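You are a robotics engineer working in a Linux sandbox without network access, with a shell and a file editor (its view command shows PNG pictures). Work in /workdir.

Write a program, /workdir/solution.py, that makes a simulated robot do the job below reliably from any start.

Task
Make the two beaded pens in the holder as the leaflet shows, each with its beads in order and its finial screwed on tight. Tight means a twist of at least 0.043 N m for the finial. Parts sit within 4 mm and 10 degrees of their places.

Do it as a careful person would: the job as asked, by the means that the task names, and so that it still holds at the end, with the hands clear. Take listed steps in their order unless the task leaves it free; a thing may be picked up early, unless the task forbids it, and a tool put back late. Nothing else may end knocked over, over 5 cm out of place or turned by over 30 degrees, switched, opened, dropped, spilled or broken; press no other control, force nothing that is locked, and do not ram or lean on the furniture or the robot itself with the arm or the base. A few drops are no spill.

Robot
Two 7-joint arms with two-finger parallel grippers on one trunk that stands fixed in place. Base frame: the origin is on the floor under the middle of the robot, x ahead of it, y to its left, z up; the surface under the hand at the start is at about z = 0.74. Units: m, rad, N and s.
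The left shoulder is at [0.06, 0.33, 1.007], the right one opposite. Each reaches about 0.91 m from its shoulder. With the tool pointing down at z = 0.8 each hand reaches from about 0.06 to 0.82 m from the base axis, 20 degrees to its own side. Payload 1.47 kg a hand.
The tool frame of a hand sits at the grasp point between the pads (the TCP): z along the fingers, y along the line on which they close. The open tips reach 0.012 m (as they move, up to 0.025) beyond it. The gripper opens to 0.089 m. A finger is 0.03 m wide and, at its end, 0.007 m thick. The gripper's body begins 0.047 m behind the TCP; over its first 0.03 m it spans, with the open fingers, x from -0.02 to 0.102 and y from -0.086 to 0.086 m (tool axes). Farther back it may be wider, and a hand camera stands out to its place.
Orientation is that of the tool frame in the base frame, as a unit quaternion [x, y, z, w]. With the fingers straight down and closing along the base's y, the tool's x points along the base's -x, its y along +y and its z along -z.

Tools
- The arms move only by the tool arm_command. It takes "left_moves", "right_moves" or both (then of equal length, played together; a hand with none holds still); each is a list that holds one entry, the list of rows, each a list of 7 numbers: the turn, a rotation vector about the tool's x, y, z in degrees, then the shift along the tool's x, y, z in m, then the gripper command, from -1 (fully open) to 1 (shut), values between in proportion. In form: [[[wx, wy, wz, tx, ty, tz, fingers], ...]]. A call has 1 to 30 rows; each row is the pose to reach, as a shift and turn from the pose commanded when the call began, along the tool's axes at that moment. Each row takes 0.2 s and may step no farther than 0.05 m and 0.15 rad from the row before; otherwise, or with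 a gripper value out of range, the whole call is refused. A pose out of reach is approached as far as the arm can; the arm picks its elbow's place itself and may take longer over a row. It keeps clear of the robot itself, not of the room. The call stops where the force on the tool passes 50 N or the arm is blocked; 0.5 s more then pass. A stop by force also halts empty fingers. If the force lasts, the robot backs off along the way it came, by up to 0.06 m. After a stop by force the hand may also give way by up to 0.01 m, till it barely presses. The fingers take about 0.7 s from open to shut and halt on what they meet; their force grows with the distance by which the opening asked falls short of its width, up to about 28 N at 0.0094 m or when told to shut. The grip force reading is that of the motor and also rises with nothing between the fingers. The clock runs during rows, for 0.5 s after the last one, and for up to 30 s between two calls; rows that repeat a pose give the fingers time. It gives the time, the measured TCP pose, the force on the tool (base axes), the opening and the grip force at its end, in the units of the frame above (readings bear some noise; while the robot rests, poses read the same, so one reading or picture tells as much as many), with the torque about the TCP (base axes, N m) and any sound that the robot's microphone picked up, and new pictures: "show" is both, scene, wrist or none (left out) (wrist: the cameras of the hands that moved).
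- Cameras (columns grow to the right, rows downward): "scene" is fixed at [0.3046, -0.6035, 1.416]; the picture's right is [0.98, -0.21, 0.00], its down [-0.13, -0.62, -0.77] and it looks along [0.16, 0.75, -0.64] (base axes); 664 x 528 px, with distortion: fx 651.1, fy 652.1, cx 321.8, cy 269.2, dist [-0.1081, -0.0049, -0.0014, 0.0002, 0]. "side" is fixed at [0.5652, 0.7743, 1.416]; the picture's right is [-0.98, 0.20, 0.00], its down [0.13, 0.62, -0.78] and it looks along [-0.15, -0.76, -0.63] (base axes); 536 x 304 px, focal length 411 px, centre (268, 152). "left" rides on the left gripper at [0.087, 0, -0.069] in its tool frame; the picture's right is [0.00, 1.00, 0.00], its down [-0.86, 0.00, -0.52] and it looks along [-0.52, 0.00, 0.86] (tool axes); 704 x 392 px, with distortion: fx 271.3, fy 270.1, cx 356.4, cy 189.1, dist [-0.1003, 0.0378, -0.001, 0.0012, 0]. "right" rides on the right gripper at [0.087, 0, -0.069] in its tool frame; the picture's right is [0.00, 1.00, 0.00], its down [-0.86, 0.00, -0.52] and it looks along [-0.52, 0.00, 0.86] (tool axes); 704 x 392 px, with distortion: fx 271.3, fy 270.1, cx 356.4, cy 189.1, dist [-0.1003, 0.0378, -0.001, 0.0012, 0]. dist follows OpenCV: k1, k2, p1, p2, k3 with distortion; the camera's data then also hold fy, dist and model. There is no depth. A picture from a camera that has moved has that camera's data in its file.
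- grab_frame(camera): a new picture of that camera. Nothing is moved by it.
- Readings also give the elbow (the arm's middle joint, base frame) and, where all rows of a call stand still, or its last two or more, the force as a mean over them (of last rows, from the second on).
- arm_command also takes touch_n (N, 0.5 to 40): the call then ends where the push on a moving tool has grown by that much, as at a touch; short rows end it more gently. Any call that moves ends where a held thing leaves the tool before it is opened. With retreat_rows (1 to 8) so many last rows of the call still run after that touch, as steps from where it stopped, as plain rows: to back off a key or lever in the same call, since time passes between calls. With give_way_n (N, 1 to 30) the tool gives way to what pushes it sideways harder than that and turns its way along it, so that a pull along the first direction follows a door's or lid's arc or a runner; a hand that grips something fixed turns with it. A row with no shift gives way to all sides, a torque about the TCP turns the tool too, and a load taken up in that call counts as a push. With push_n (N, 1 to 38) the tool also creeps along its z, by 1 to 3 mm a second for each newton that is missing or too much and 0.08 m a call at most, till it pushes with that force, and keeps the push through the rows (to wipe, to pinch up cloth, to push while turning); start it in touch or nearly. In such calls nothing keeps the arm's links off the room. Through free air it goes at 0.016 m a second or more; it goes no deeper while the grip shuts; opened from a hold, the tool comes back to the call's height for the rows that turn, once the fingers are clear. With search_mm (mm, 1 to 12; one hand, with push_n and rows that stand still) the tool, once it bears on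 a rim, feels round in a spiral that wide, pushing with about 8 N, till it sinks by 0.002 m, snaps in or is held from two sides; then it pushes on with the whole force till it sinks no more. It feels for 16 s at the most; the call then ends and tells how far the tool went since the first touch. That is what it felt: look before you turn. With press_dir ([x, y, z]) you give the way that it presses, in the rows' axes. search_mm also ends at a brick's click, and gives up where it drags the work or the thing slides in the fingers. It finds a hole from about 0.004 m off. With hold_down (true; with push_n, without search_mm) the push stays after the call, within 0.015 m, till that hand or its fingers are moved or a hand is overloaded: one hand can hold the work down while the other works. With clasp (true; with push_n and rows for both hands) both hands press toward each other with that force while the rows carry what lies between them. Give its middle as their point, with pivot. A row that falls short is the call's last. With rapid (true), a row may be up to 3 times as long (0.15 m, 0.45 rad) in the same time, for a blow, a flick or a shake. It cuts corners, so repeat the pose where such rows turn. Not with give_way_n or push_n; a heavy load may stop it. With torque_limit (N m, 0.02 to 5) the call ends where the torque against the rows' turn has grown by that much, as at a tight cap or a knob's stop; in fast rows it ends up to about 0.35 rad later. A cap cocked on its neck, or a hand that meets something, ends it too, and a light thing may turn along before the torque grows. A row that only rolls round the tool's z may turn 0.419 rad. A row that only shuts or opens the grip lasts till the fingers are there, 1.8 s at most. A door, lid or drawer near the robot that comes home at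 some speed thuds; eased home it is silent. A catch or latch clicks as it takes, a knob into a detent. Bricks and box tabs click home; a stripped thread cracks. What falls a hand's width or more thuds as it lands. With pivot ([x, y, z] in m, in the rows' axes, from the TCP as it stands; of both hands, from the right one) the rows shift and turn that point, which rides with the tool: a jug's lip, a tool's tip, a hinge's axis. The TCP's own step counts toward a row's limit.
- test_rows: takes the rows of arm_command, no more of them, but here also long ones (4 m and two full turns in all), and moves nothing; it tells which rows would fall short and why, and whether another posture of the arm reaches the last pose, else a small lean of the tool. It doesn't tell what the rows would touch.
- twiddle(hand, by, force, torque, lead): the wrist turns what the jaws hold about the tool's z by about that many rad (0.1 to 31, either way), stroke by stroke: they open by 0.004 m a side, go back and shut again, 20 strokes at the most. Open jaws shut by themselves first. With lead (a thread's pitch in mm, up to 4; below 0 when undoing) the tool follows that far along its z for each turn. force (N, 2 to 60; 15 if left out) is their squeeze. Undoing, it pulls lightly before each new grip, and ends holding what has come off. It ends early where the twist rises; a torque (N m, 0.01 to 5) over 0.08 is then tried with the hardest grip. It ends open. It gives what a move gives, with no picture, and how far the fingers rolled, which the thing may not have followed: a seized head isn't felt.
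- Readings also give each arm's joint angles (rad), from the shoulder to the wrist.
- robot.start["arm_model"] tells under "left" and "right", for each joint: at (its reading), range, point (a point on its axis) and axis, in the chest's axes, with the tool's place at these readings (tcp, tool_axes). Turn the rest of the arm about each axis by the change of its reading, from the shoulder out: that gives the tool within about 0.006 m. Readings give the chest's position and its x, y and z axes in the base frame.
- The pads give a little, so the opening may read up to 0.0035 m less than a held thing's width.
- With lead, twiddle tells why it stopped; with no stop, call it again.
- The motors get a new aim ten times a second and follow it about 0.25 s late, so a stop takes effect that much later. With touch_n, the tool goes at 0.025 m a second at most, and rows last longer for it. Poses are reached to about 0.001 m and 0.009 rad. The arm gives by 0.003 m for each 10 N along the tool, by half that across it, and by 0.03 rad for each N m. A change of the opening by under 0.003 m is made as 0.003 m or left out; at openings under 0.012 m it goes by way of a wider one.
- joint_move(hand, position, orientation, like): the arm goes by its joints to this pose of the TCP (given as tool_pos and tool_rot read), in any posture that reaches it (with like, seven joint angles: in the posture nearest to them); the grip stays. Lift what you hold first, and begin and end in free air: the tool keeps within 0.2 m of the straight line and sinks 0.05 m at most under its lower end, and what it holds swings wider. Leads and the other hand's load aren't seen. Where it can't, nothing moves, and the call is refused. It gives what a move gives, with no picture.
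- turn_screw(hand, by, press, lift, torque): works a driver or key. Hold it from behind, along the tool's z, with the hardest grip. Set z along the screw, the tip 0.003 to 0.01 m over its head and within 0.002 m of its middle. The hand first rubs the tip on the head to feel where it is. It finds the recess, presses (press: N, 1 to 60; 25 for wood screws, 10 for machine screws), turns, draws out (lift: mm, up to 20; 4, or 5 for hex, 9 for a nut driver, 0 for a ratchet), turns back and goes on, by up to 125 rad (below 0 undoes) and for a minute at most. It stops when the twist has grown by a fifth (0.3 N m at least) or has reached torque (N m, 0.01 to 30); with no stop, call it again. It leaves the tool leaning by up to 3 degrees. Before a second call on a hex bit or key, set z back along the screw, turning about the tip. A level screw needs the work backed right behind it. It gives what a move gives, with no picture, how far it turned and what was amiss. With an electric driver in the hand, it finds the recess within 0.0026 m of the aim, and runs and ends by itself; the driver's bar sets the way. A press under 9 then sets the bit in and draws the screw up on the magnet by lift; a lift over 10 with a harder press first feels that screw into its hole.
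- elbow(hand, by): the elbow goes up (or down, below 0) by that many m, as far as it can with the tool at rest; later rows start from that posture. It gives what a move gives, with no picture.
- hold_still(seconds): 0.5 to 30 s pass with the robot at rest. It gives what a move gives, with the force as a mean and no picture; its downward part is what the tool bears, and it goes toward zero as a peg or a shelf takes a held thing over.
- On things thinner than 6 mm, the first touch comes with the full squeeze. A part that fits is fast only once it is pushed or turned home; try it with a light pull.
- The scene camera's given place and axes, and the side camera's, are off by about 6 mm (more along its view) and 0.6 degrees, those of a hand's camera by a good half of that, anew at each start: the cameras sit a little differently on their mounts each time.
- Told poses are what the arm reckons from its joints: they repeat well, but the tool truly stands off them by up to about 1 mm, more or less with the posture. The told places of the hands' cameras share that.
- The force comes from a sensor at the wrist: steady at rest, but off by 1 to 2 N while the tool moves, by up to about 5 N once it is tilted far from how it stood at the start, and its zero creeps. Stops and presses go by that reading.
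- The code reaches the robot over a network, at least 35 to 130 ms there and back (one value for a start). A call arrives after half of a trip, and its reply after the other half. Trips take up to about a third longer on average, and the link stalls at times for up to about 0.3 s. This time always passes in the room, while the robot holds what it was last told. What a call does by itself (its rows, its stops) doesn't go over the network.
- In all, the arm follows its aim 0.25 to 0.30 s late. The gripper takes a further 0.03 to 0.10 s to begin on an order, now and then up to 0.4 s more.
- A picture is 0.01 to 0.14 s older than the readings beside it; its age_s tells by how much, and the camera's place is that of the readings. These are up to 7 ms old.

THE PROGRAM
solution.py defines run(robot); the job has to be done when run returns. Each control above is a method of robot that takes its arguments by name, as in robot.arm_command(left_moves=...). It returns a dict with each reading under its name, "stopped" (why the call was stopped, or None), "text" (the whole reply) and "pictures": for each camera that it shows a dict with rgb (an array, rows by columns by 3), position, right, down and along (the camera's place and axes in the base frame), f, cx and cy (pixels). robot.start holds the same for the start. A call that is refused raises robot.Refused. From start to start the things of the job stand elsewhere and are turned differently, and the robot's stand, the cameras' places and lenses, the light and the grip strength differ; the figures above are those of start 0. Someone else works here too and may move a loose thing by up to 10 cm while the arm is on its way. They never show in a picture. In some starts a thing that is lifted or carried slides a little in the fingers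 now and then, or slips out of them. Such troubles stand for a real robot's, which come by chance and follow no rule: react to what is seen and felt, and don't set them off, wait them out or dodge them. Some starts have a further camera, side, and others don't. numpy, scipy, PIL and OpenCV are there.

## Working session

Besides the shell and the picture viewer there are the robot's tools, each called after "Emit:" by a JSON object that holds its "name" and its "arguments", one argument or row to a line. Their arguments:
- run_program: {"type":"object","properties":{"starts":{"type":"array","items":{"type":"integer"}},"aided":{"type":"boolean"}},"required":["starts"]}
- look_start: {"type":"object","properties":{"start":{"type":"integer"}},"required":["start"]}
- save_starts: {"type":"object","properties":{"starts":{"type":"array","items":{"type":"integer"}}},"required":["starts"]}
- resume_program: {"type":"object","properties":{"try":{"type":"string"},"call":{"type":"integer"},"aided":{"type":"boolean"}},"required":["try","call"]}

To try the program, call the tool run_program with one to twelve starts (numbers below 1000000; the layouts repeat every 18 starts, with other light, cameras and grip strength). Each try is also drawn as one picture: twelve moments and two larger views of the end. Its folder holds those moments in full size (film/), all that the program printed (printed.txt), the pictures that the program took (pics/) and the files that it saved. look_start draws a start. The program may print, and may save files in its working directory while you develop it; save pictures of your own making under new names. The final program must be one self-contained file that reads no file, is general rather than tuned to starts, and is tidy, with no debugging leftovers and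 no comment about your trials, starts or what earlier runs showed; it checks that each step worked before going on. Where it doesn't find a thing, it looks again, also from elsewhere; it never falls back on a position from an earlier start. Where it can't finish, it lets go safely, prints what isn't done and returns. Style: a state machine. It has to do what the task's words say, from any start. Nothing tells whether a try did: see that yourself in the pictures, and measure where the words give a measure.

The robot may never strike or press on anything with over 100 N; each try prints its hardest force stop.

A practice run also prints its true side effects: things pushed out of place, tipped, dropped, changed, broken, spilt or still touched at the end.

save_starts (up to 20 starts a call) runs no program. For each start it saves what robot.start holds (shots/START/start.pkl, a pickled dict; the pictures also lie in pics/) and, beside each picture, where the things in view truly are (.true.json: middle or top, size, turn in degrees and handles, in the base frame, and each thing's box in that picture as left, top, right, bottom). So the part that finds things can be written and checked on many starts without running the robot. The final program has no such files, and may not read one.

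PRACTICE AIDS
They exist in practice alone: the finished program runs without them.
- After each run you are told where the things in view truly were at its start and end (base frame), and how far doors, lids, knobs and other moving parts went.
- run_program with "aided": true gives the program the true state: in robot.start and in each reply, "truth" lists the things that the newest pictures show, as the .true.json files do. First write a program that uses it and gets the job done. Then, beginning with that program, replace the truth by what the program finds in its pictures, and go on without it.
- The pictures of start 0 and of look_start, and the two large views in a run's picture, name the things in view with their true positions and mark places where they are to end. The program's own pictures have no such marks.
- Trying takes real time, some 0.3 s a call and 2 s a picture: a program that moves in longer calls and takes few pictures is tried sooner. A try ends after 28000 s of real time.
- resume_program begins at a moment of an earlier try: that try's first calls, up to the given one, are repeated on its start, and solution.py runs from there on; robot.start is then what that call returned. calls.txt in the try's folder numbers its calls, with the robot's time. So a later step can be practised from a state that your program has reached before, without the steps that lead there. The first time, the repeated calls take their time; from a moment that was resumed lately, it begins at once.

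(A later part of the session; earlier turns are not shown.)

```bash
cd /workdir && cat src/c_holder.py src/d_leaflet.py src/e_parts.py
```

```text
# ---------------------------------------------------------------- fitting models to edges

def loop_samples(view, loop, step, trim=2.0):
    """Points along a convex loop as (ends, share), with their pixels and outward normals."""
    corners = view.project(loop)
    ends, shares = [], []
    for i in range(len(loop)):
        j = (i + 1) % len(loop)
        length = max(np.linalg.norm(corners[j] - corners[i]), 1e-6)
        count = max(int((length - 2 * trim) / step), 1)
        margin = min(trim / length, 0.4)
        ends += [(i, j)] * count
        shares += list(margin + (1 - 2 * margin) * (np.arange(count) + 0.5) / count)
    ends, shares = np.array(ends), np.array(shares)[:, None]
    points = between(loop, ends, shares)
    pixels = view.project(points)
    along = unit(view.project(points + 0.01 * (loop[ends[:, 1]] - loop[ends[:, 0]])) - pixels)
    normals = np.stack([along[:, 1], -along[:, 0]], 1)
    normals *= np.sign(((pixels - corners.mean(0)) * normals).sum(1))[:, None]
    return ends, shares, pixels, normals


def between(points, ends, shares):
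    return points[ends[:, 0]] * (1 - shares) + points[ends[:, 1]] * shares


def silhouette(view, points):
    return cv2.convexHull(view.project(points).astype(np.float32), returnPoints=False).ravel()


def steepest_fall(view, feature, pixels, normals, reach):
    """Along each normal: where the feature falls most steeply, and how steeply."""
    steps = np.arange(-reach - 2, reach + 2.01, 0.5)
    profile = view.sample(pixels[:, None] + normals[:, None] * steps[:, None], feature)
    fall = -2 * ndimage.gaussian_filter1d(profile, 1.5, axis=1, order=1)[:, 3:-3]
    best = fall.argmax(1)
    at, rows = np.clip(best, 1, fall.shape[1] - 2), np.arange(len(pixels))
    before, peak, after = fall[rows, at - 1], fall[rows, at], fall[rows, at + 1]
    offset = steps[3:-3][at] + 0.5 * np.clip(0.5 * (before - after) / np.minimum(before - 2 * peak + after, -1e-6), -1, 1)
    return offset, np.where(best == at, peak, 0)


class EdgeSet:
    """Edges found in a view along one loop of a model's points."""

    def __init__(self, view, points, loop, feature, reach, least, step=2.0, trim=2.0):
        ends, shares, pixels, normals = loop_samples(view, points[loop], step, trim)
        offset, steepness = steepest_fall(view, feature, pixels, normals, reach)
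        found = pixels + normals * offset[:, None]
        visible = view.sees(pixels) & view.sees(found + 1.5 * normals) & view.sees(found - 1.5 * normals)
        keep = visible & (steepness > least)
        self.view, self.visible = view, int(visible.sum())
        self.ends, self.shares, self.found, self.normals = loop[ends][keep], shares[keep], found[keep], normals[keep]

    def errors(self, points):
        return ((self.view.project(between(points, self.ends, self.shares)) - self.found) * self.normals).sum(1)

    def agreeing(self, points, within=1.0):
        return int((np.abs(self.errors(points)) < within).sum())


def level_grid(centre, half_x, half_y, cell, z):
    xs = centre[0] + np.arange(-half_x, half_x, cell)
    ys = centre[1] + np.arange(-half_y, half_y, cell)
    return np.stack(np.broadcast_arrays(xs[:, None], ys[None, :], z), -1)


# ---------------------------------------------------------------- the holder

HOLDER_WIDTH, HOLDER_LENGTH, HOLDER_HEIGHT = 0.044, 0.140, 0.056
HOLE_SPACING, HOLE_WIDTH = 0.080, 0.0115
HOLDER_BOX = box_corners([-HOLDER_WIDTH / 2, -HOLDER_LENGTH / 2, 0], [HOLDER_WIDTH / 2, HOLDER_LENGTH / 2, HOLDER_HEIGHT])
HOLES = {"right": np.array([0, -HOLE_SPACING / 2, HOLDER_HEIGHT]), "left": np.array([0, HOLE_SPACING / 2, HOLDER_HEIGHT])}
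HOLE_RIM = HOLE_WIDTH / 2 * np.array([[-1, -1, 0], [1, -1, 0], [1, 1, 0], [-1, 1, 0]])
HOLDER_POINTS = np.vstack([HOLDER_BOX] + [middle + HOLE_RIM for middle in HOLES.values()])


def upright_pose(x, y, z, yaw):
    return Pose(np.array([x, y, z], float), about_z(yaw))


def yaw_of(pose):
    return math.atan2(pose.r[1, 0], pose.r[0, 0])


def woodiness(view):
    """How much warmer than the table each pixel is, from 0 to 1."""
    red, green, blue = np.moveaxis(np.log(cv2.GaussianBlur(view.rgb, (0, 0), 1.0) + 12), 2, 0)
    table = view.project(level_grid([0.5, -0.05], 0.15, 0.3, 0.02, TABLE))
    usual = np.median(view.sample(table, red - blue)[view.sees(table)])
    return np.clip((red - blue - usual - 0.2) / 0.25, 0, 1) * (green > blue)


def find_holder(views):
    """The holder's rough pose, from where the views agree on a wooden top of its size, and how well they agree."""
    cell = 0.003
    grid = level_grid([0.57, -0.05], 0.33, 0.5, cell, TABLE + HOLDER_HEIGHT)
    votes, seen = np.zeros(grid.shape[:2], np.float32), np.full(grid.shape[:2], 0.3, np.float32)
    for view in views:
        pixels = view.project(grid)
        visible = view.sees(pixels)
        votes += view.sample(pixels, woodiness(view).astype(np.float32)) * visible
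        seen += visible
    votes = (votes / seen) ** 2
    offsets = np.stack(np.broadcast_arrays(np.arange(-40, 41)[:, None], np.arange(-40, 41)[None, :], 0), -1) * cell
    best = (-1.0, None)
    for yaw in np.arange(-45, 46, 3) * DEG:
        local = np.abs(offsets @ about_z(yaw))
        beyond = np.maximum(local[..., 0] - HOLDER_WIDTH / 2, local[..., 1] - HOLDER_LENGTH / 2)
        inside, around = beyond < 0, (beyond > 0.003) & (beyond < 0.025)
        match = cv2.filter2D(votes, -1, (inside / inside.sum() - around / around.sum()).astype(np.float32))
        at = np.unravel_index(match.argmax(), match.shape)
        if match[at] > best[0]:
            best = (float(match[at]), upright_pose(*grid[at][:2], TABLE, yaw))
    return best[1], best[0]


def holder_edges(view, holder, reach, holes):
    points = holder.apply(HOLDER_POINTS)
    warmth = view.rgb[..., 0] - view.rgb[..., 2]
    edges = [EdgeSet(view, points, silhouette(view, points[:8]), warmth, reach, 3, step=5)]
    if reach < 7:
        dark = -view.rgb.mean(2)
        edges += [EdgeSet(view, points, 8 + 4 * k + np.arange(4), dark, reach, 3, step=1.5)
                  for k, side in enumerate(HOLES) if side in holes]
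    return edges


def fit_holder(views, holder, mount=None, holes=tuple(HOLES), reaches=(14, 10, 6, 4, 3, 2)):
    """The holder's pose, and the share of its edges that agree; with a mount, that camera's mount is fitted too."""
    x = np.concatenate([holder.p, [yaw_of(holder)], [] if mount is None else mount])
    level = TABLE if mount is not None else holder.p[2]

    def place(values):
        if mount is not None:
            for view in views:
                view.set_mount(values[4:])
        return upright_pose(*values[:4])

    def errors(values):
        points = place(values).apply(HOLDER_POINTS)
        priors = [np.full(25, (values[2] - level) / 0.002), values[4:7] / 0.004, values[7:] / 0.008]
        return np.concatenate([edge.errors(points) for edge in edges] + priors)

    for reach in reaches:
        pose = place(x)
        edges = [edge for view in views for edge in holder_edges(view, pose, reach, holes)]
        x = least_squares(errors, x, loss="soft_l1", f_scale=0.5, x_scale=1e-3, max_nfev=12).x
    points = place(x).apply(HOLDER_POINTS)
    share = sum(edge.agreeing(points, 1.2) for edge in edges) / max(sum(edge.visible for edge in edges), 50)
    return upright_pose(*x[:4]), x[4:], share


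# ---------------------------------------------------------------- the leaflet, as something to keep clear of

LEAFLET_WIDTH, LEAFLET_HEIGHT = 0.42, 0.297
LEAFLET_SLOPE = np.array([0.453, 0.0, 0.891])


def leaflet_points(leaflet, across, up):
    """Points of the board; its frame lies in the middle of its foot, with x to its back."""
    across, up = np.broadcast_arrays(np.asarray(across, float), np.asarray(up, float))
    return leaflet.apply(across[..., None] * [0, 1, 0] + up[..., None] * LEAFLET_SLOPE)


def hide_leaflet(view, leaflet):
    rows, columns = view.hidden.shape
    board = leaflet @ Pose(np.zeros(3), about_y(math.asin(LEAFLET_SLOPE[0])))
    eye = board.inverse().apply(view.pose.p)
    rays = view.rays(np.stack(np.meshgrid(np.arange(1.5, columns, 4), np.arange(1.5, rows, 4)), -1)) @ board.r
    hit = eye - rays * (eye[0] / np.where(np.abs(rays[..., :1]) > 1e-6, rays[..., :1], 1e-6))
    covered = (eye[0] * rays[..., 0] < 0) & (np.abs(hit[..., 1]) < LEAFLET_WIDTH / 2 + 0.012) & (hit[..., 2] > -0.003)
    covered &= hit[..., 2] < LEAFLET_HEIGHT + 0.012
    view.hidden = np.maximum(view.hidden, cv2.resize(covered.astype(np.float32), (columns, rows)))


def print_density(view):
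    """Where thin dark marks lie close together on a light ground, from 0 to 1."""
    grey = np.log(cv2.GaussianBlur(view.rgb.mean(2), (0, 0), 0.7) + 10)
    ground = cv2.morphologyEx(grey, cv2.MORPH_CLOSE, np.ones((9, 9), np.uint8))
    marks = (ground - grey > 0.1) & (ground > np.median(grey) - 0.3)
    return np.clip(cv2.GaussianBlur(marks.astype(np.float32), (0, 0), 6) / 0.15, 0, 1)


def find_leaflet(views, holder):
    """The board's pose, from where the views agree on print inside a light outline of its size."""
    cell, gap = 0.006, 0.008
    across = np.arange(-0.5, 0.5, cell)
    up = np.concatenate([[-gap, gap], np.linspace(0.02, 0.27, 8), [LEAFLET_HEIGHT - gap, LEAFLET_HEIGHT + gap]])
    half = round(LEAFLET_WIDTH / 2 / cell)
    window = np.ones(2 * half + 1) / (2 * half + 1)
    layers = [np.dstack([np.log(cv2.GaussianBlur(view.rgb[..., 0], (0, 0), 1.5) + 10), print_density(view),
                         np.where(view.hidden > 0, 0, 1).astype(np.float32)]) for view in views]
    best = (-np.inf, None)
    for yaw in np.arange(-24, 25, 2) * DEG:
        for back in np.arange(0.1, 0.33, cell):
            leaflet = upright_pose(*(holder.p + back * heading(yaw)), yaw)
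            grid = leaflet_points(leaflet, across[:, None], up[None, :])
            score = 0
            for view, layer in zip(views, layers):
                light, marks, seen = np.moveaxis(view.sample(view.project(grid), layer), 2, 0)
                light[seen < 0.99] = np.nan
                foot, top = (np.nan_to_num(np.clip(light[:, i] - light[:, j], -0.25, 0.25)) for i, j in ((1, 0), (-2, -1)))
                sides = np.nan_to_num(np.clip(np.roll(light, -2, 0) - np.roll(light, 2, 0), -0.25, 0.25))[:, 2:-2].mean(1)
                printed = ((marks - 0.3) * seen)[:, 2:-2].mean(1)
                score = score + np.convolve(1.5 * foot + top + 0.5 * printed, window, "same")
                score = score + 0.7 * (np.roll(sides, half) - np.roll(sides, -half))
            at = half + int(score[half:-half].argmax())
            if score[at] > best[0]:
                best = (score[at], upright_pose(*leaflet.apply([0, across[at], 0]), yaw))
    return best[1]


# ---------------------------------------------------------------- the parts

SHOULDER_SEATED = 0.028    # a seated barrel's top, over the holder's top
BARREL_LENGTH, PEN_POINT, COLLAR_TOP, ROD_TOP = 0.062, 0.078, 0.004, 0.069
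ROD_RADIUS = 0.00125
PEN_PLAY = 0.003           # how far a seated pen's tip can lean


@dataclass
class Shape:
    """A convex body round its hole's axis (z); fingers close along its y, which repeats every period."""
    name: str
    points: np.ndarray
    width: float
    period: float

    @property
    def height(self):
        return float(np.ptp(self.points[:, 2]))

    @property
    def middle(self):
        return (self.points[:, 2].min() + self.height / 2) * UP

    @property
    def radius(self):
        return float(np.linalg.norm(self.points[:, :2], axis=1).max())


def turned(profile, count=24, phase=0.0):
    """A body from (radius, height) pairs in millimetres."""
    return MM * np.vstack([ring(radius, z, count, phase) for radius, z in profile])


def mirrored(profile):
    return profile + [(radius, -z) for radius, z in profile]


ROUND = Shape("round", turned(mirrored([(7.8, 0.8), (7.3, 2.8), (6.3, 4.7), (4.9, 6.1), (3.5, 7.0)])), 0.0153, 0.0)
DISC = Shape("disc", turned(mirrored([(9.3, 2.8), (8.1, 4.0)])), 0.0185, 0.0)
HEXAGON = Shape("hexagon", turned(mirrored([(9.4, 2.5), (4.8, 7.5)]), 6), 0.0164, 60 * DEG)
CUBE = Shape("cube", turned(mirrored([(9.9, 7.0)]), 4, 45 * DEG), 0.014, 90 * DEG)
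FINIAL = Shape("finial", turned([(6.6, -7.5), (6.6, 2.5), (5.8, 5.0), (4.0, 6.7), (1.5, 7.5)]), 0.0133, 0.0)
BARREL = Shape("barrel", turned([(7.8, 0.0), (7.8, -62.0), (3.9, -70.0)], 4, 45 * DEG), 0.011, 90 * DEG)


@dataclass(eq=False)
class Part:
    """A bead's or finial's frame lies in its middle, a pen's where the rod leaves the barrel."""
    colour: str
    shape: Shape
    side: str
    pose: Pose = None
    certainty: float = 0.0     # the best score with which it was seen there
    confirmed: bool = False    # whether it was seen from straight above
    mounted: bool = False
    tries: int = 0

    def __str__(self):
        return f"{self.colour} {self.shape.name} ({self.side} pen)"

    def balls(self, pose):
        if self.shape is not BARREL:
            return balls_at(pose.p, self.shape.radius + 0.0005)
        along = np.arange(-PEN_POINT + 0.003, ROD_TOP, 0.005)
        return balls_at(pose.apply(along[:, None] * UP), np.where(along < COLLAR_TOP, 0.0065, 0.003))


def leaflet_steps():
    """The parts in the order of the leaflet's steps 2 to 8."""
    return [Part("pink", BARREL, "left"), Part("teal", BARREL, "right"),
            Part("green", CUBE, "right"), Part("red", ROUND, "left"),
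            Part("black", DISC, "right"), Part("white", DISC, "left"),
            Part("blue", ROUND, "right"), Part("orange", HEXAGON, "left"),
            Part("teal", DISC, "right"), Part("pink", DISC, "left"),
            Part("purple", HEXAGON, "right"), Part("yellow", CUBE, "left"),
            Part("chrome", FINIAL, "right"), Part("chrome", FINIAL, "left")]


def lying_pose(x, y, z, direction):
    """On its side, with the hole's axis toward the direction."""
    return Pose(np.array([x, y, z], float), about_z(direction) @ about_y(math.pi / 2))


class Bench:
    """What is known of the things on the table."""

    def __init__(self):
        self.parts = leaflet_steps()
        self.holder = None
        self.fixtures = []

    def set_fixtures(self, holder, leaflet):
        self.holder, self.leaflet = holder, leaflet
        board = leaflet @ Pose(np.zeros(3), about_y(math.asin(LEAFLET_SLOPE[0])))
        half = LEAFLET_WIDTH / 2 + 0.015
        self.fixtures = [Block(holder, HOLDER_BOX[0], HOLDER_BOX[-1], 0.004),
                         Block(holder, [-0.011, -0.092, -0.004], [0.011, 0.092, 0.0015], 0.004),
                         Block(holder, [-0.004, -0.086, -0.004], [0.004, 0.086, 0.0045], 0.004),
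                         Block(board, [-0.01, -half, 0], [0.1, half, LEAFLET_HEIGHT + 0.015], 0.02)]

    def pen(self, side):
        return [part for part in self.parts if part.side == side]

    def rise_of(self, part):
        """The height of a mounted part's frame over its hole."""
        pen = self.pen(part.side)
        if part.shape is BARREL:
            return SHOULDER_SEATED
        below = sum(bead.shape.height for bead in pen[1:pen.index(part)])
        return SHOULDER_SEATED + COLLAR_TOP + below + part.shape.height / 2 + 0.001 * (part.shape is FINIAL)

    def seat(self, part, holder=None):
        return (holder or self.holder) @ Pose(HOLES[part.side] + self.rise_of(part) * UP)

    def loose(self):
        return [part for part in self.parts if not part.mounted]

    def obstacles(self, without=(), finished=False):
        """With finished, as it will be with both pens standing."""
        balls = [part.balls(part.pose) for part in self.loose() if part.pose is not None and part not in without
                 and not (finished and part.shape is BARREL)]
        balls += [part.balls(self.seat(part)) + [0, 0, 0, PEN_PLAY] for part in self.parts
                  if (part.mounted or finished) and part not in without]
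        return Obstacles(self.fixtures, balls)
```

```bash
cd /workdir && cat src/f_seeing.py src/f_seeing2.py
```

```text
# ---------------------------------------------------------------- seeing the parts

# Colours as (log red/green, log blue/green), against a neutral grey.
TINTS = {"red": (1.04, -0.06), "pink": (0.66, 0.30), "purple": (0.45, 0.74), "blue": (-0.77, 0.44), "teal": (-1.02, -0.03),
         "green": (-0.68, -0.81), "yellow": (0.17, -1.25), "orange": (0.55, -0.79)}
TABLE_TINT = np.array([-0.12, 0.09])
DOME, DOME_RISE = np.array([0.0062, 0.0062, 0.0046]), 0.0047


def tint_of(logs):
    return np.stack([logs[..., 0] - logs[..., 1], logs[..., 2] - logs[..., 1]], -1)


def likeness(colour, contrast):
    """From 0 to 1: how well a pixel fits a colour, given its log ratios to the table beside it."""
    tint, light = tint_of(contrast) + TABLE_TINT, contrast.mean(-1)
    if colour in TINTS:
        along = unit(TINTS[colour])
        depth, aside = tint @ along, np.abs(tint @ [-along[1], along[0]])
        return np.clip((depth - 0.15) / 0.2, 0, 1) * np.clip((0.4 - aside / np.maximum(depth, 0.01)) / 0.18, 0, 1)
    grey = np.clip((0.42 - np.linalg.norm(tint, axis=-1)) / 0.12, 0, 1)
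    warmth = contrast[..., 0] - contrast[..., 2]
    if colour == "chrome":
        wooden = np.clip((1.0 - np.linalg.norm(tint, axis=-1)) / 0.3, 0, 1) * np.clip((0.2 - np.abs(tint.sum(-1))) / 0.08, 0, 1)
        return np.maximum(grey, wooden) * np.clip((np.maximum(light, 0) + np.maximum(warmth, 0) - 0.03) / 0.13, 0, 1)
    if colour == "black":
        return grey * np.clip((-light - 0.35) / 0.4, 0, 1) * np.clip(1 + warmth / 0.15, 0, 1)
    return grey * np.clip((np.maximum(light, 0) + np.maximum(warmth, 0) - 0.04) / 0.2, 0, 1) * np.clip((light + 0.8) / 0.3, 0, 1)


def slopes_of(view):
    """The picture's slopes to the right and downward, relative to the local brightness."""
    if view.slopes is None:
        smooth = cv2.GaussianBlur(view.rgb, (0, 0), 0.7)
        level = cv2.GaussianBlur(view.rgb.mean(2), (0, 0), 5)[..., None] + 20
        view.slopes = [cv2.Sobel(smooth, cv2.CV_32F, dx, 1 - dx, scale=1 / 8) / level for dx in (1, 0)]
    return view.slopes


def sky_patch(view, pose):
    """The rim of the patch in which a finial's dome mirrors what is above the table; its sides vanish against the table."""
    normals = unit(view.pose.p - pose.p) + ring(1, 0)
    return pose.p + DOME_RISE * UP + DOME * unit(normals * DOME)


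class Outline:
    """A part's expected outline in a view; between the fingers it lies in the shade and shows little colour."""

    def __init__(self, view, part, pose, in_hand=False):
        self.view, self.colour, self.tinted = view, part.colour, part.colour in TINTS and not in_hand
        points = sky_patch(view, pose) if part.shape is FINIAL and not in_hand else pose.apply(part.shape.points)
        _, _, self.pixels, self.normals = loop_samples(view, points[silhouette(view, points)], 1.5, 1.0)
        middle = points.mean(0)
        self.middle = view.project(middle)
        self.flow = (view.project(middle + MM * np.eye(3)) - self.middle) / MM

    def edges(self, shifts):
        """For each shift of the part and each point of its outline: how strong the edge is, and whether it is in sight."""
        view = self.view
        pixels = self.pixels + (shifts @ self.flow)[:, None]
        right, down = (view.sample(pixels, slope) for slope in slopes_of(view))
        across = right * self.normals[:, :1] + down * self.normals[:, 1:]
        along = down * self.normals[:, :1] - right * self.normals[:, 1:]
        if self.tinted:
            a, b = TINTS[self.colour]
            direction = np.exp(0.5 * np.array([a, 0, b]))
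            direction = unit(direction - direction.mean())
            strength = -across @ direction - 0.5 * np.abs(along @ direction)
        else:
            weigh = np.array([[0.2, 0.2, 0.2], [0.9, 0, -0.9]]).T
            strength = np.linalg.norm(across @ weigh, axis=-1) - 0.7 * np.linalg.norm(along @ weigh, axis=-1)
        strength = np.maximum(strength - 0.002, 0)
        visible = view.sees(pixels)
        return visible * strength / (strength + 0.025), visible

    def closure(self):
        """The strength of the edges on the weaker half of the outline, which tells a small thing from a corner of a large one."""
        strength, visible = (values[0] for values in self.edges(np.zeros((1, 3))))
        sectors = [part.mean() for part in np.array_split(strength[visible], 8)] if visible.sum() >= 8 else [0.0]
        return float(np.mean(sorted(sectors)[:4]))

    def colouring(self, ground=None):
        """How well the inside has the part's colour, against the ground's pixels; None where either is hidden."""
        view = self.view
        inner = np.vstack([self.middle + share * (self.pixels - self.middle) for share in (0.5, 0.7)])
        if ground is None:
            ground = np.vstack([self.pixels + reach * np.linalg.norm(self.flow, axis=0).max() * self.normals for reach in (0.008, 0.014)])
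        inner, ground = inner[view.sees(inner)], ground[view.sees(ground)]
        if min(len(inner), len(ground)) < 10:
            return None
        share = likeness(self.colour, np.log(view.sample(inner) + 8) - np.median(np.log(view.sample(ground) + 8), 0)).mean()
        return min(float(share) / (0.6 if self.colour == "chrome" else 1), 1.0)


def settle(views, part, pose, axes, reach, turns=(0.0,), in_hand=False):
    """The pose near the given one whose outline fits best, and the strength of that outline from 0 to 1.

    The part is shifted along the axes, by up to reach, and turned about its middle."""
    middle = part.shape.middle
    step = max(reach / 6, 0.0006)
    turn_step = abs(turns[1] - turns[0]) if len(turns) > 1 else 0.0
    for _ in range(3):
        ticks = np.arange(-round(reach / step), round(reach / step) + 1) * step
        shifts = np.stack(np.meshgrid(*[ticks] * len(axes)), -1).reshape(-1, len(axes)) @ np.asarray(axes, float)
        best = (-1.0, pose)
        for angle in turns:
            rot = about_z(angle) @ pose.r
            turned_pose = Pose(pose.apply(middle) - rot @ middle, rot)
            strength, seen = sum(np.mean(Outline(view, part, turned_pose, in_hand).edges(shifts), 2) for view in views)
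            scores = strength / np.maximum(seen, 0.5)
            if scores.max() > best[0]:
                best = (float(scores.max()), turned_pose.shifted(shifts[scores.argmax()]))
        score, pose = best
        reach, step, turn_step = step, step / 3, turn_step / 3
        turns = turn_step * np.arange(-2, 3) if turn_step else (0.0,)
    return pose, score


def streak(view, start, end):
    """From 0 to 1: how clearly a rod lies between two points; None where that is hidden."""
    aside = unit(np.cross(end - start, view.pose.p - start))
    pixels = view.project(np.linspace(start, end, 32)[:, None] + np.linspace(-0.006, 0.006, 25)[:, None] * aside)
    visible = view.sees(pixels).all(1).reshape(4, 8).all(1)
    if not visible.any():
        return None
    profiles = np.log(view.sample(pixels) + 8).reshape(4, 8, 25, 3).mean(1)[visible]
    before, after = profiles[:, 7:-7] - profiles[:, 1:-13], profiles[:, 7:-7] - profiles[:, 13:-1]
    ridge = np.where(before * after > 0, np.minimum(np.abs(before), np.abs(after)), 0).mean(2).max(1)
    return float(np.minimum(ridge / 0.1, 1).mean())


class TopView:
    """The table from above as some views show it: each cell's log ratios to the table round it."""
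    CELL = 0.002

    def __init__(self, views, centre, half_x, half_y):
        self.grid = level_grid(centre, half_x, half_y, self.CELL, TABLE + 0.009)
        self.layers, self.grounds, self.weights = [], [], []
        for view in views:
            pixels = view.project(self.grid)
            toward = view.pose.p - self.grid
            distance = np.linalg.norm(toward, axis=2)
            steep = toward[..., 2] / distance
            visible = view.sees(pixels) & (steep > 0.5) & (toward @ view.pose.r[:, 2] < -0.4 * distance)
            if visible.sum() < 100:
                continue
            nearest = ndimage.distance_transform_edt(~visible, return_distances=False, return_indices=True)
            colours = view.sample(pixels, cv2.GaussianBlur(view.rgb, (0, 0), 0.7))
            ground = cv2.medianBlur(np.clip(colours[tuple(nearest)], 0, 255).round().astype(np.uint8), 23)
            ground = np.log(ground.astype(np.float32) + 8)
            self.layers.append(np.log(colours + 8) - ground)
            self.grounds.append(ground[..., 1] - ground[..., 2])
            self.weights.append((visible * (0.25 * steep / distance) ** 2).astype(np.float32))

    def covers(self, point):
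        return bool(np.all(point[:2] > self.grid[0, 0, :2]) and np.all(point[:2] < self.grid[-1, -1, :2]))

    def blend(self, maps):
        total = sum((values * weight for values, weight in zip(maps, self.weights)), np.zeros(self.grid.shape[:2]))
        return (total / (sum(self.weights) + 0.08)).astype(np.float32)

    def clutter(self):
        """Low blocks over the large patches that are much yellower than the table, such as paper or wood."""
        yellowness = self.blend(self.grounds)
        count, labels, stats, _ = cv2.connectedComponentsWithStats(np.uint8(yellowness > np.median(yellowness) + 0.36))
        blocks = []
        for label in range(1, count):
            if stats[label, cv2.CC_STAT_AREA] * self.CELL ** 2 > 0.035 ** 2:
                middle, size, angle = cv2.minAreaRect(self.grid[labels == label][:, :2].astype(np.float32))
                half = np.array(size) / 2 + 0.004
                blocks.append(Block(upright_pose(*middle, TABLE, angle * DEG), [*-half, 0], [*half, 0.01], 0.01))
        return blocks

    def peaks(self, match, apart):
        cells = 2 * round(apart / self.CELL) + 1
        rows, columns = np.nonzero((match == ndimage.maximum_filter(match, cells)) & (match > 0.08))
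        return [(rows[i], columns[i]) for i in np.argsort(-match[rows, columns])[:40]]

    def spots(self, part):
        """Poses at which the part may lie, the likeliest first."""
        evidence = self.blend([likeness(part.colour, contrast) for contrast in self.layers])
        offsets = level_grid([0, 0], 0.0401, 0.0401, self.CELL, 0.0)

        def matched(beyond):
            inside, around = beyond < 0, (beyond > 0.003) & (beyond < 0.009)
            return cv2.filter2D(evidence, -1, (inside / inside.sum() - around / around.sum()).astype(np.float32))

        if part.shape is not BARREL:
            radius = 0.005 if part.shape is FINIAL else part.shape.width / 2
            match = matched(np.linalg.norm(offsets, axis=2) - radius)
            drop = np.array([0, 0, part.shape.height / 2 - 0.009])
            return [Pose(self.grid[at] + drop) for at in self.peaks(match, 0.008)]
        directions = np.arange(24) * 7.5 * DEG
        matches = np.array([matched((np.abs(offsets @ about_z(direction))[..., :2] - [0.033, 0.0055]).max(2)) for direction in directions])
        found = [(self.grid[at], directions[matches[(slice(None), *at)].argmax()]) for at in self.peaks(matches.max(0), 0.03)]
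        return [lying_pose(*middle + 0.033 * heading(direction) - 0.0035 * UP, direction) for middle, direction in found]


@dataclass
class Sighting:
    pose: Pose
    outline: float
    colour: float
    mark: float       # a bead's hole, a pen's rod or a finial's glint

    @property
    def score(self):
        return self.outline * self.colour * (0.5 + 0.5 * self.mark)


def hole_darkness(view, part, pose):
    """How much darker the hole's mouth on top is than the face round it, from 0 to 1; None where it is hidden."""
    top = part.shape.height / 2
    mouth, face = (view.project(pose.apply(ring(radius, top - sunk, 12))) for radius, sunk in ((0.0008, 0.001), (0.0046, 0)))
    if not view.sees(np.vstack([mouth, face])).all():
        return None
    inside, around = (np.log(view.sample(pixels).max(1) + 8) for pixels in (mouth, face))
    return float(np.clip((np.percentile(around, 30) - inside.mean()) / 0.3, 0, 1))


def glint(view, pose):
    """From 0 to 1: how clearly a finial's dome shows a highlight; None where it is hidden."""
    rim = view.project(sky_patch(view, pose))
    inner, outer = (rim.mean(0) + np.array(shares)[:, None, None] * (rim - rim.mean(0)) for shares in ((0.2, 0.45, 0.7, 0.9), (1.6,)))
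    if not view.sees(inner).all():
        return None
    inside, around = (np.log(view.sample(pixels).mean(-1) + 8) for pixels in (inner, outer))
    return float(np.clip((inside.max() - max(np.percentile(inside, 40), np.percentile(around, 75)) - 0.05) / 0.25, 0, 1))


def best_views(views, point, count):
    """The views that show a point nearest and most nearly from above."""
    def worth(view):
        toward = view.pose.p - point
        if toward @ view.pose.r[:, 2] > -0.4 * np.linalg.norm(toward):
            return 0
        return view.sees(view.project(point + ring(0.008, 0, 8))).mean() ** 2 * toward[2] ** 2 / np.linalg.norm(toward) ** 3
    return [view for view in sorted(views, key=worth, reverse=True)[:count] if worth(view) > 0.3]


def mean_of(values, otherwise):
    values = [value for value in values if value is not None]
    return float(np.mean(values)) if values else otherwise


def sight(views, part, pose):
    """Fits a part that lies near a pose; None where no view shows that place."""
    shape = part.shape
    views = best_views(views, pose.apply(shape.middle), 3)
    if not views:
        return None
    turns = np.arange(-2, 3) * 3 * DEG if shape is BARREL else np.arange(0, shape.period - 0.01, 10 * DEG) if shape.period else (0.0,)
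    pose, _ = settle(views, part, pose, np.eye(3)[:2], 0.0036, turns)
    outlines = [Outline(view, part, pose) for view in views]
    colour = mean_of([outline.colouring() for outline in outlines], None)
    if colour is None:
        return None
    if shape is BARREL:
        marks = [streak(view, pose.apply([0, 0, 0.014]), pose.apply([0, 0, 0.062])) for view in views]
    else:
        marks = [glint(view, pose) if shape is FINIAL else hole_darkness(view, part, pose) for view in views]
    return Sighting(pose, mean_of([outline.closure() for outline in outlines], 0), colour, mean_of(marks, 0.4))


# Least scores of a sighting: where the part was, where it has gone from there, and where that is not known.
STILL_THERE, TURNED_UP, BEYOND_DOUBT = 0.15, 0.28, 0.5


class Eyes:
    """Keeps the bench's knowledge up to date from the hands' pictures."""

    def __init__(self, bench):
        self.bench = bench
        self.mirages = []        # places that seemed to hold a part until they were looked at closely

    def mask(self, view):
        bench = self.bench
        view.hide(bench.holder.apply(HOLDER_BOX), 1)
        hide_leaflet(view, bench.leaflet)
        for part in bench.parts:
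            if part.mounted:
                view.hide(bench.seat(part).apply(part.shape.points), 4)
        return view

    def survey(self, views):
        top = TopView([self.mask(view) for view in views], [0.56, -0.02], 0.3, 0.52)
        self.bench.fixtures += top.clutter()
        self.update(views, top, least=0.08)

    def scan(self, view, centre, reach, tolerance=0.0):
        """Looks over the table round a point; gives the loose parts that it shows."""
        return self.update([self.mask(view)], TopView([view], centre, reach, reach), tolerance=tolerance)

    def update(self, views, top, least=TURNED_UP, tolerance=0.0):
        loose = sorted(self.bench.loose(), key=lambda part: (part.shape is FINIAL, part.shape is not BARREL))
        seen = {}
        for part in loose:
            if part.pose is not None and top.covers(part.pose.apply(part.shape.middle)):
                sighting = self.examine(views, part, part.pose)
                if sighting and sighting.score >= STILL_THERE and self.is_free(part, sighting.pose, seen):
                    seen[part] = sighting
                elif sighting:
                    part.certainty = 0.0
        for part in sorted((part for part in loose if part not in seen), key=lambda part: part.certainty > 0):
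            spots = (pose for pose in top.spots(part) if self.is_free(part, pose, seen) and
                     all(np.linalg.norm(pose.p - mirage) > 0.006 for mirage in self.mirages))
            sightings = [self.examine(views, part, pose) for pose in islice(spots, 5)]
            best = max(filter(None, sightings), key=lambda sighting: sighting.score, default=None)
            if best and best.score >= (BEYOND_DOUBT if part.certainty > 0 else least):
                if part.certainty == 0 or np.linalg.norm(best.pose.p - part.pose.p) < 0.13:
                    seen[part] = best
        for part, sighting in seen.items():
            part.certainty = max(part.certainty, sighting.score)
            if part.pose is None or np.linalg.norm(sighting.pose.p - part.pose.p) > tolerance:
                part.pose = sighting.pose
        return set(seen)

    def examine(self, views, part, pose):
        """A sighting near the pose; a pen is tried both ways round."""
        sighting = sight(views, part, pose)
        if sighting and part.shape is BARREL:
            other = sight(views, part, Pose(sighting.pose.apply([0, 0, -0.067]), about_z(math.pi) @ sighting.pose.r))
            if other and other.score > sighting.score:
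                return other
        return sighting

    def is_free(self, part, pose, seen):
        """Whether nothing else is known at that place; colourless parts are not looked for on the holder's shiny feet."""
        middle = pose.apply(part.shape.middle)
        taken = Obstacles(self.bench.fixtures, [other.balls(sighting.pose) for other, sighting in seen.items()])
        low = middle if part.colour in TINTS else np.array([middle[0], middle[1], TABLE + 0.002])
        return taken.gap_to_balls(balls_at(low, 0.002 if part.colour in TINTS else 0.004)) > 0

    def in_hand(self, view, part, held):
        """The part's pose in the tool's frame, after it may have slid between the fingers."""
        pose = view.tool @ held
        if part.shape is BARREL:
            return view.tool.inverse() @ pose.shifted(self.pen_slide(view, pose))
        fitted, strength = settle([view], part, pose, [view.tool.r[:, 2]], 0.006, in_hand=True)
        return view.tool.inverse() @ fitted if strength > 0.3 else held

    def pen_slide(self, view, pose):
        """How far a held pen's lower end stands from where it should, from the edge at which its barrel tapers."""
        inward = unit((view.pose.p - pose.p) * [1, 1, 0])
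        edge = pose.apply([0, 0, -BARREL_LENGTH]) + inward * BARREL.width / 2
        points = edge + np.linspace(-0.002, 0.002, 5)[:, None] * view.tool.r[:, 1]
        pixels = view.project(points)
        flow = (view.project(points + MM * inward) - pixels) / MM
        offsets, steepness = steepest_fall(view, view.rgb[..., 2] - 0.55 * view.rgb[..., 1], pixels, unit(flow), 10)
        return inward * np.median(offsets / np.linalg.norm(flow, axis=1)) if np.median(steepness) > 2 else np.zeros(3)

    def on_rod(self, view, part, holder):
        """Fits a bead at its seat: its pose, and the strength of its outline."""
        return settle([view], part, self.bench.seat(part, holder), np.eye(3)[:2], 0.003)

    def rod_top(self, view, part, mouth, holder):
        """A pen leans in its hole; the topmost bead shows which way."""
        pen = self.bench.pen(part.side)
        below = pen[pen.index(part) - 1]
        if below.shape is BARREL:
            return mouth
        pose, strength = self.on_rod(view, below, holder)
        return np.array([pose.p[0], pose.p[1], mouth[2]]) if strength > 0.25 else mouth

    def pen_follows(self, before, after, part, holder):
        """Whether the beads rose with the hand between two views."""
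        beads = self.bench.pen(part.side)[1:-2]
        points = np.linspace(self.bench.seat(beads[0], holder).p, self.bench.seat(beads[-1], holder).p, 40)
        points = points + 0.007 * unit((before.pose.p - points) * [1, 1, 0])
        points = points[:, None] + np.linspace(-0.003, 0.003, 5)[:, None] * before.tool.r[:, 1]
        first = np.log(before.sample(before.project(points)) + 8)
        changes = [np.log(after.sample(after.project(points + share * (after.pose.p - before.pose.p))) + 8) - first
                   for share in np.linspace(0, 1, 6)]
        return np.argmin([change.std((0, 1)).sum() for change in changes]) >= 2

    def is_mounted(self, view, part, holder):
        """A barrel must show up to the height of its seat and no higher; a finial must cover the last bead's top."""
        ground = view.project(level_grid(holder.p, 0.25, 0.3, 0.02, TABLE).reshape(-1, 3))
        ground = ground[view.sees(ground)]
        seat = self.bench.seat(part, holder).p
        near = unit((view.pose.p - seat) * [1, 1, 0])

        def shown(colour, points):
            return likeness(colour, np.log(view.sample(view.project(points)) + 8) - np.median(np.log(view.sample(ground) + 8), 0)).mean()

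        if part.shape is BARREL:
            below, above = (seat + BARREL.width / 2 * near + np.linspace(*span, 9)[:, None] * UP for span in ((-0.022, -0.006), (0.01, 0.018)))
            return shown(part.colour, below) > 0.5 > shown(part.colour, above)
        if part.shape is FINIAL:
            bead = self.bench.pen(part.side)[-2]
            pose, strength = self.on_rod(view, bead, holder)
            face = pose.p + ring(0.0038, bead.shape.height / 2)
            return strength > 0.2 and shown(bead.colour, face) < 0.5
        pose, strength = self.on_rod(view, part, holder)
        return strength > 0.25 and (Outline(view, part, pose).colouring(ground) or 0) > 0.35
```

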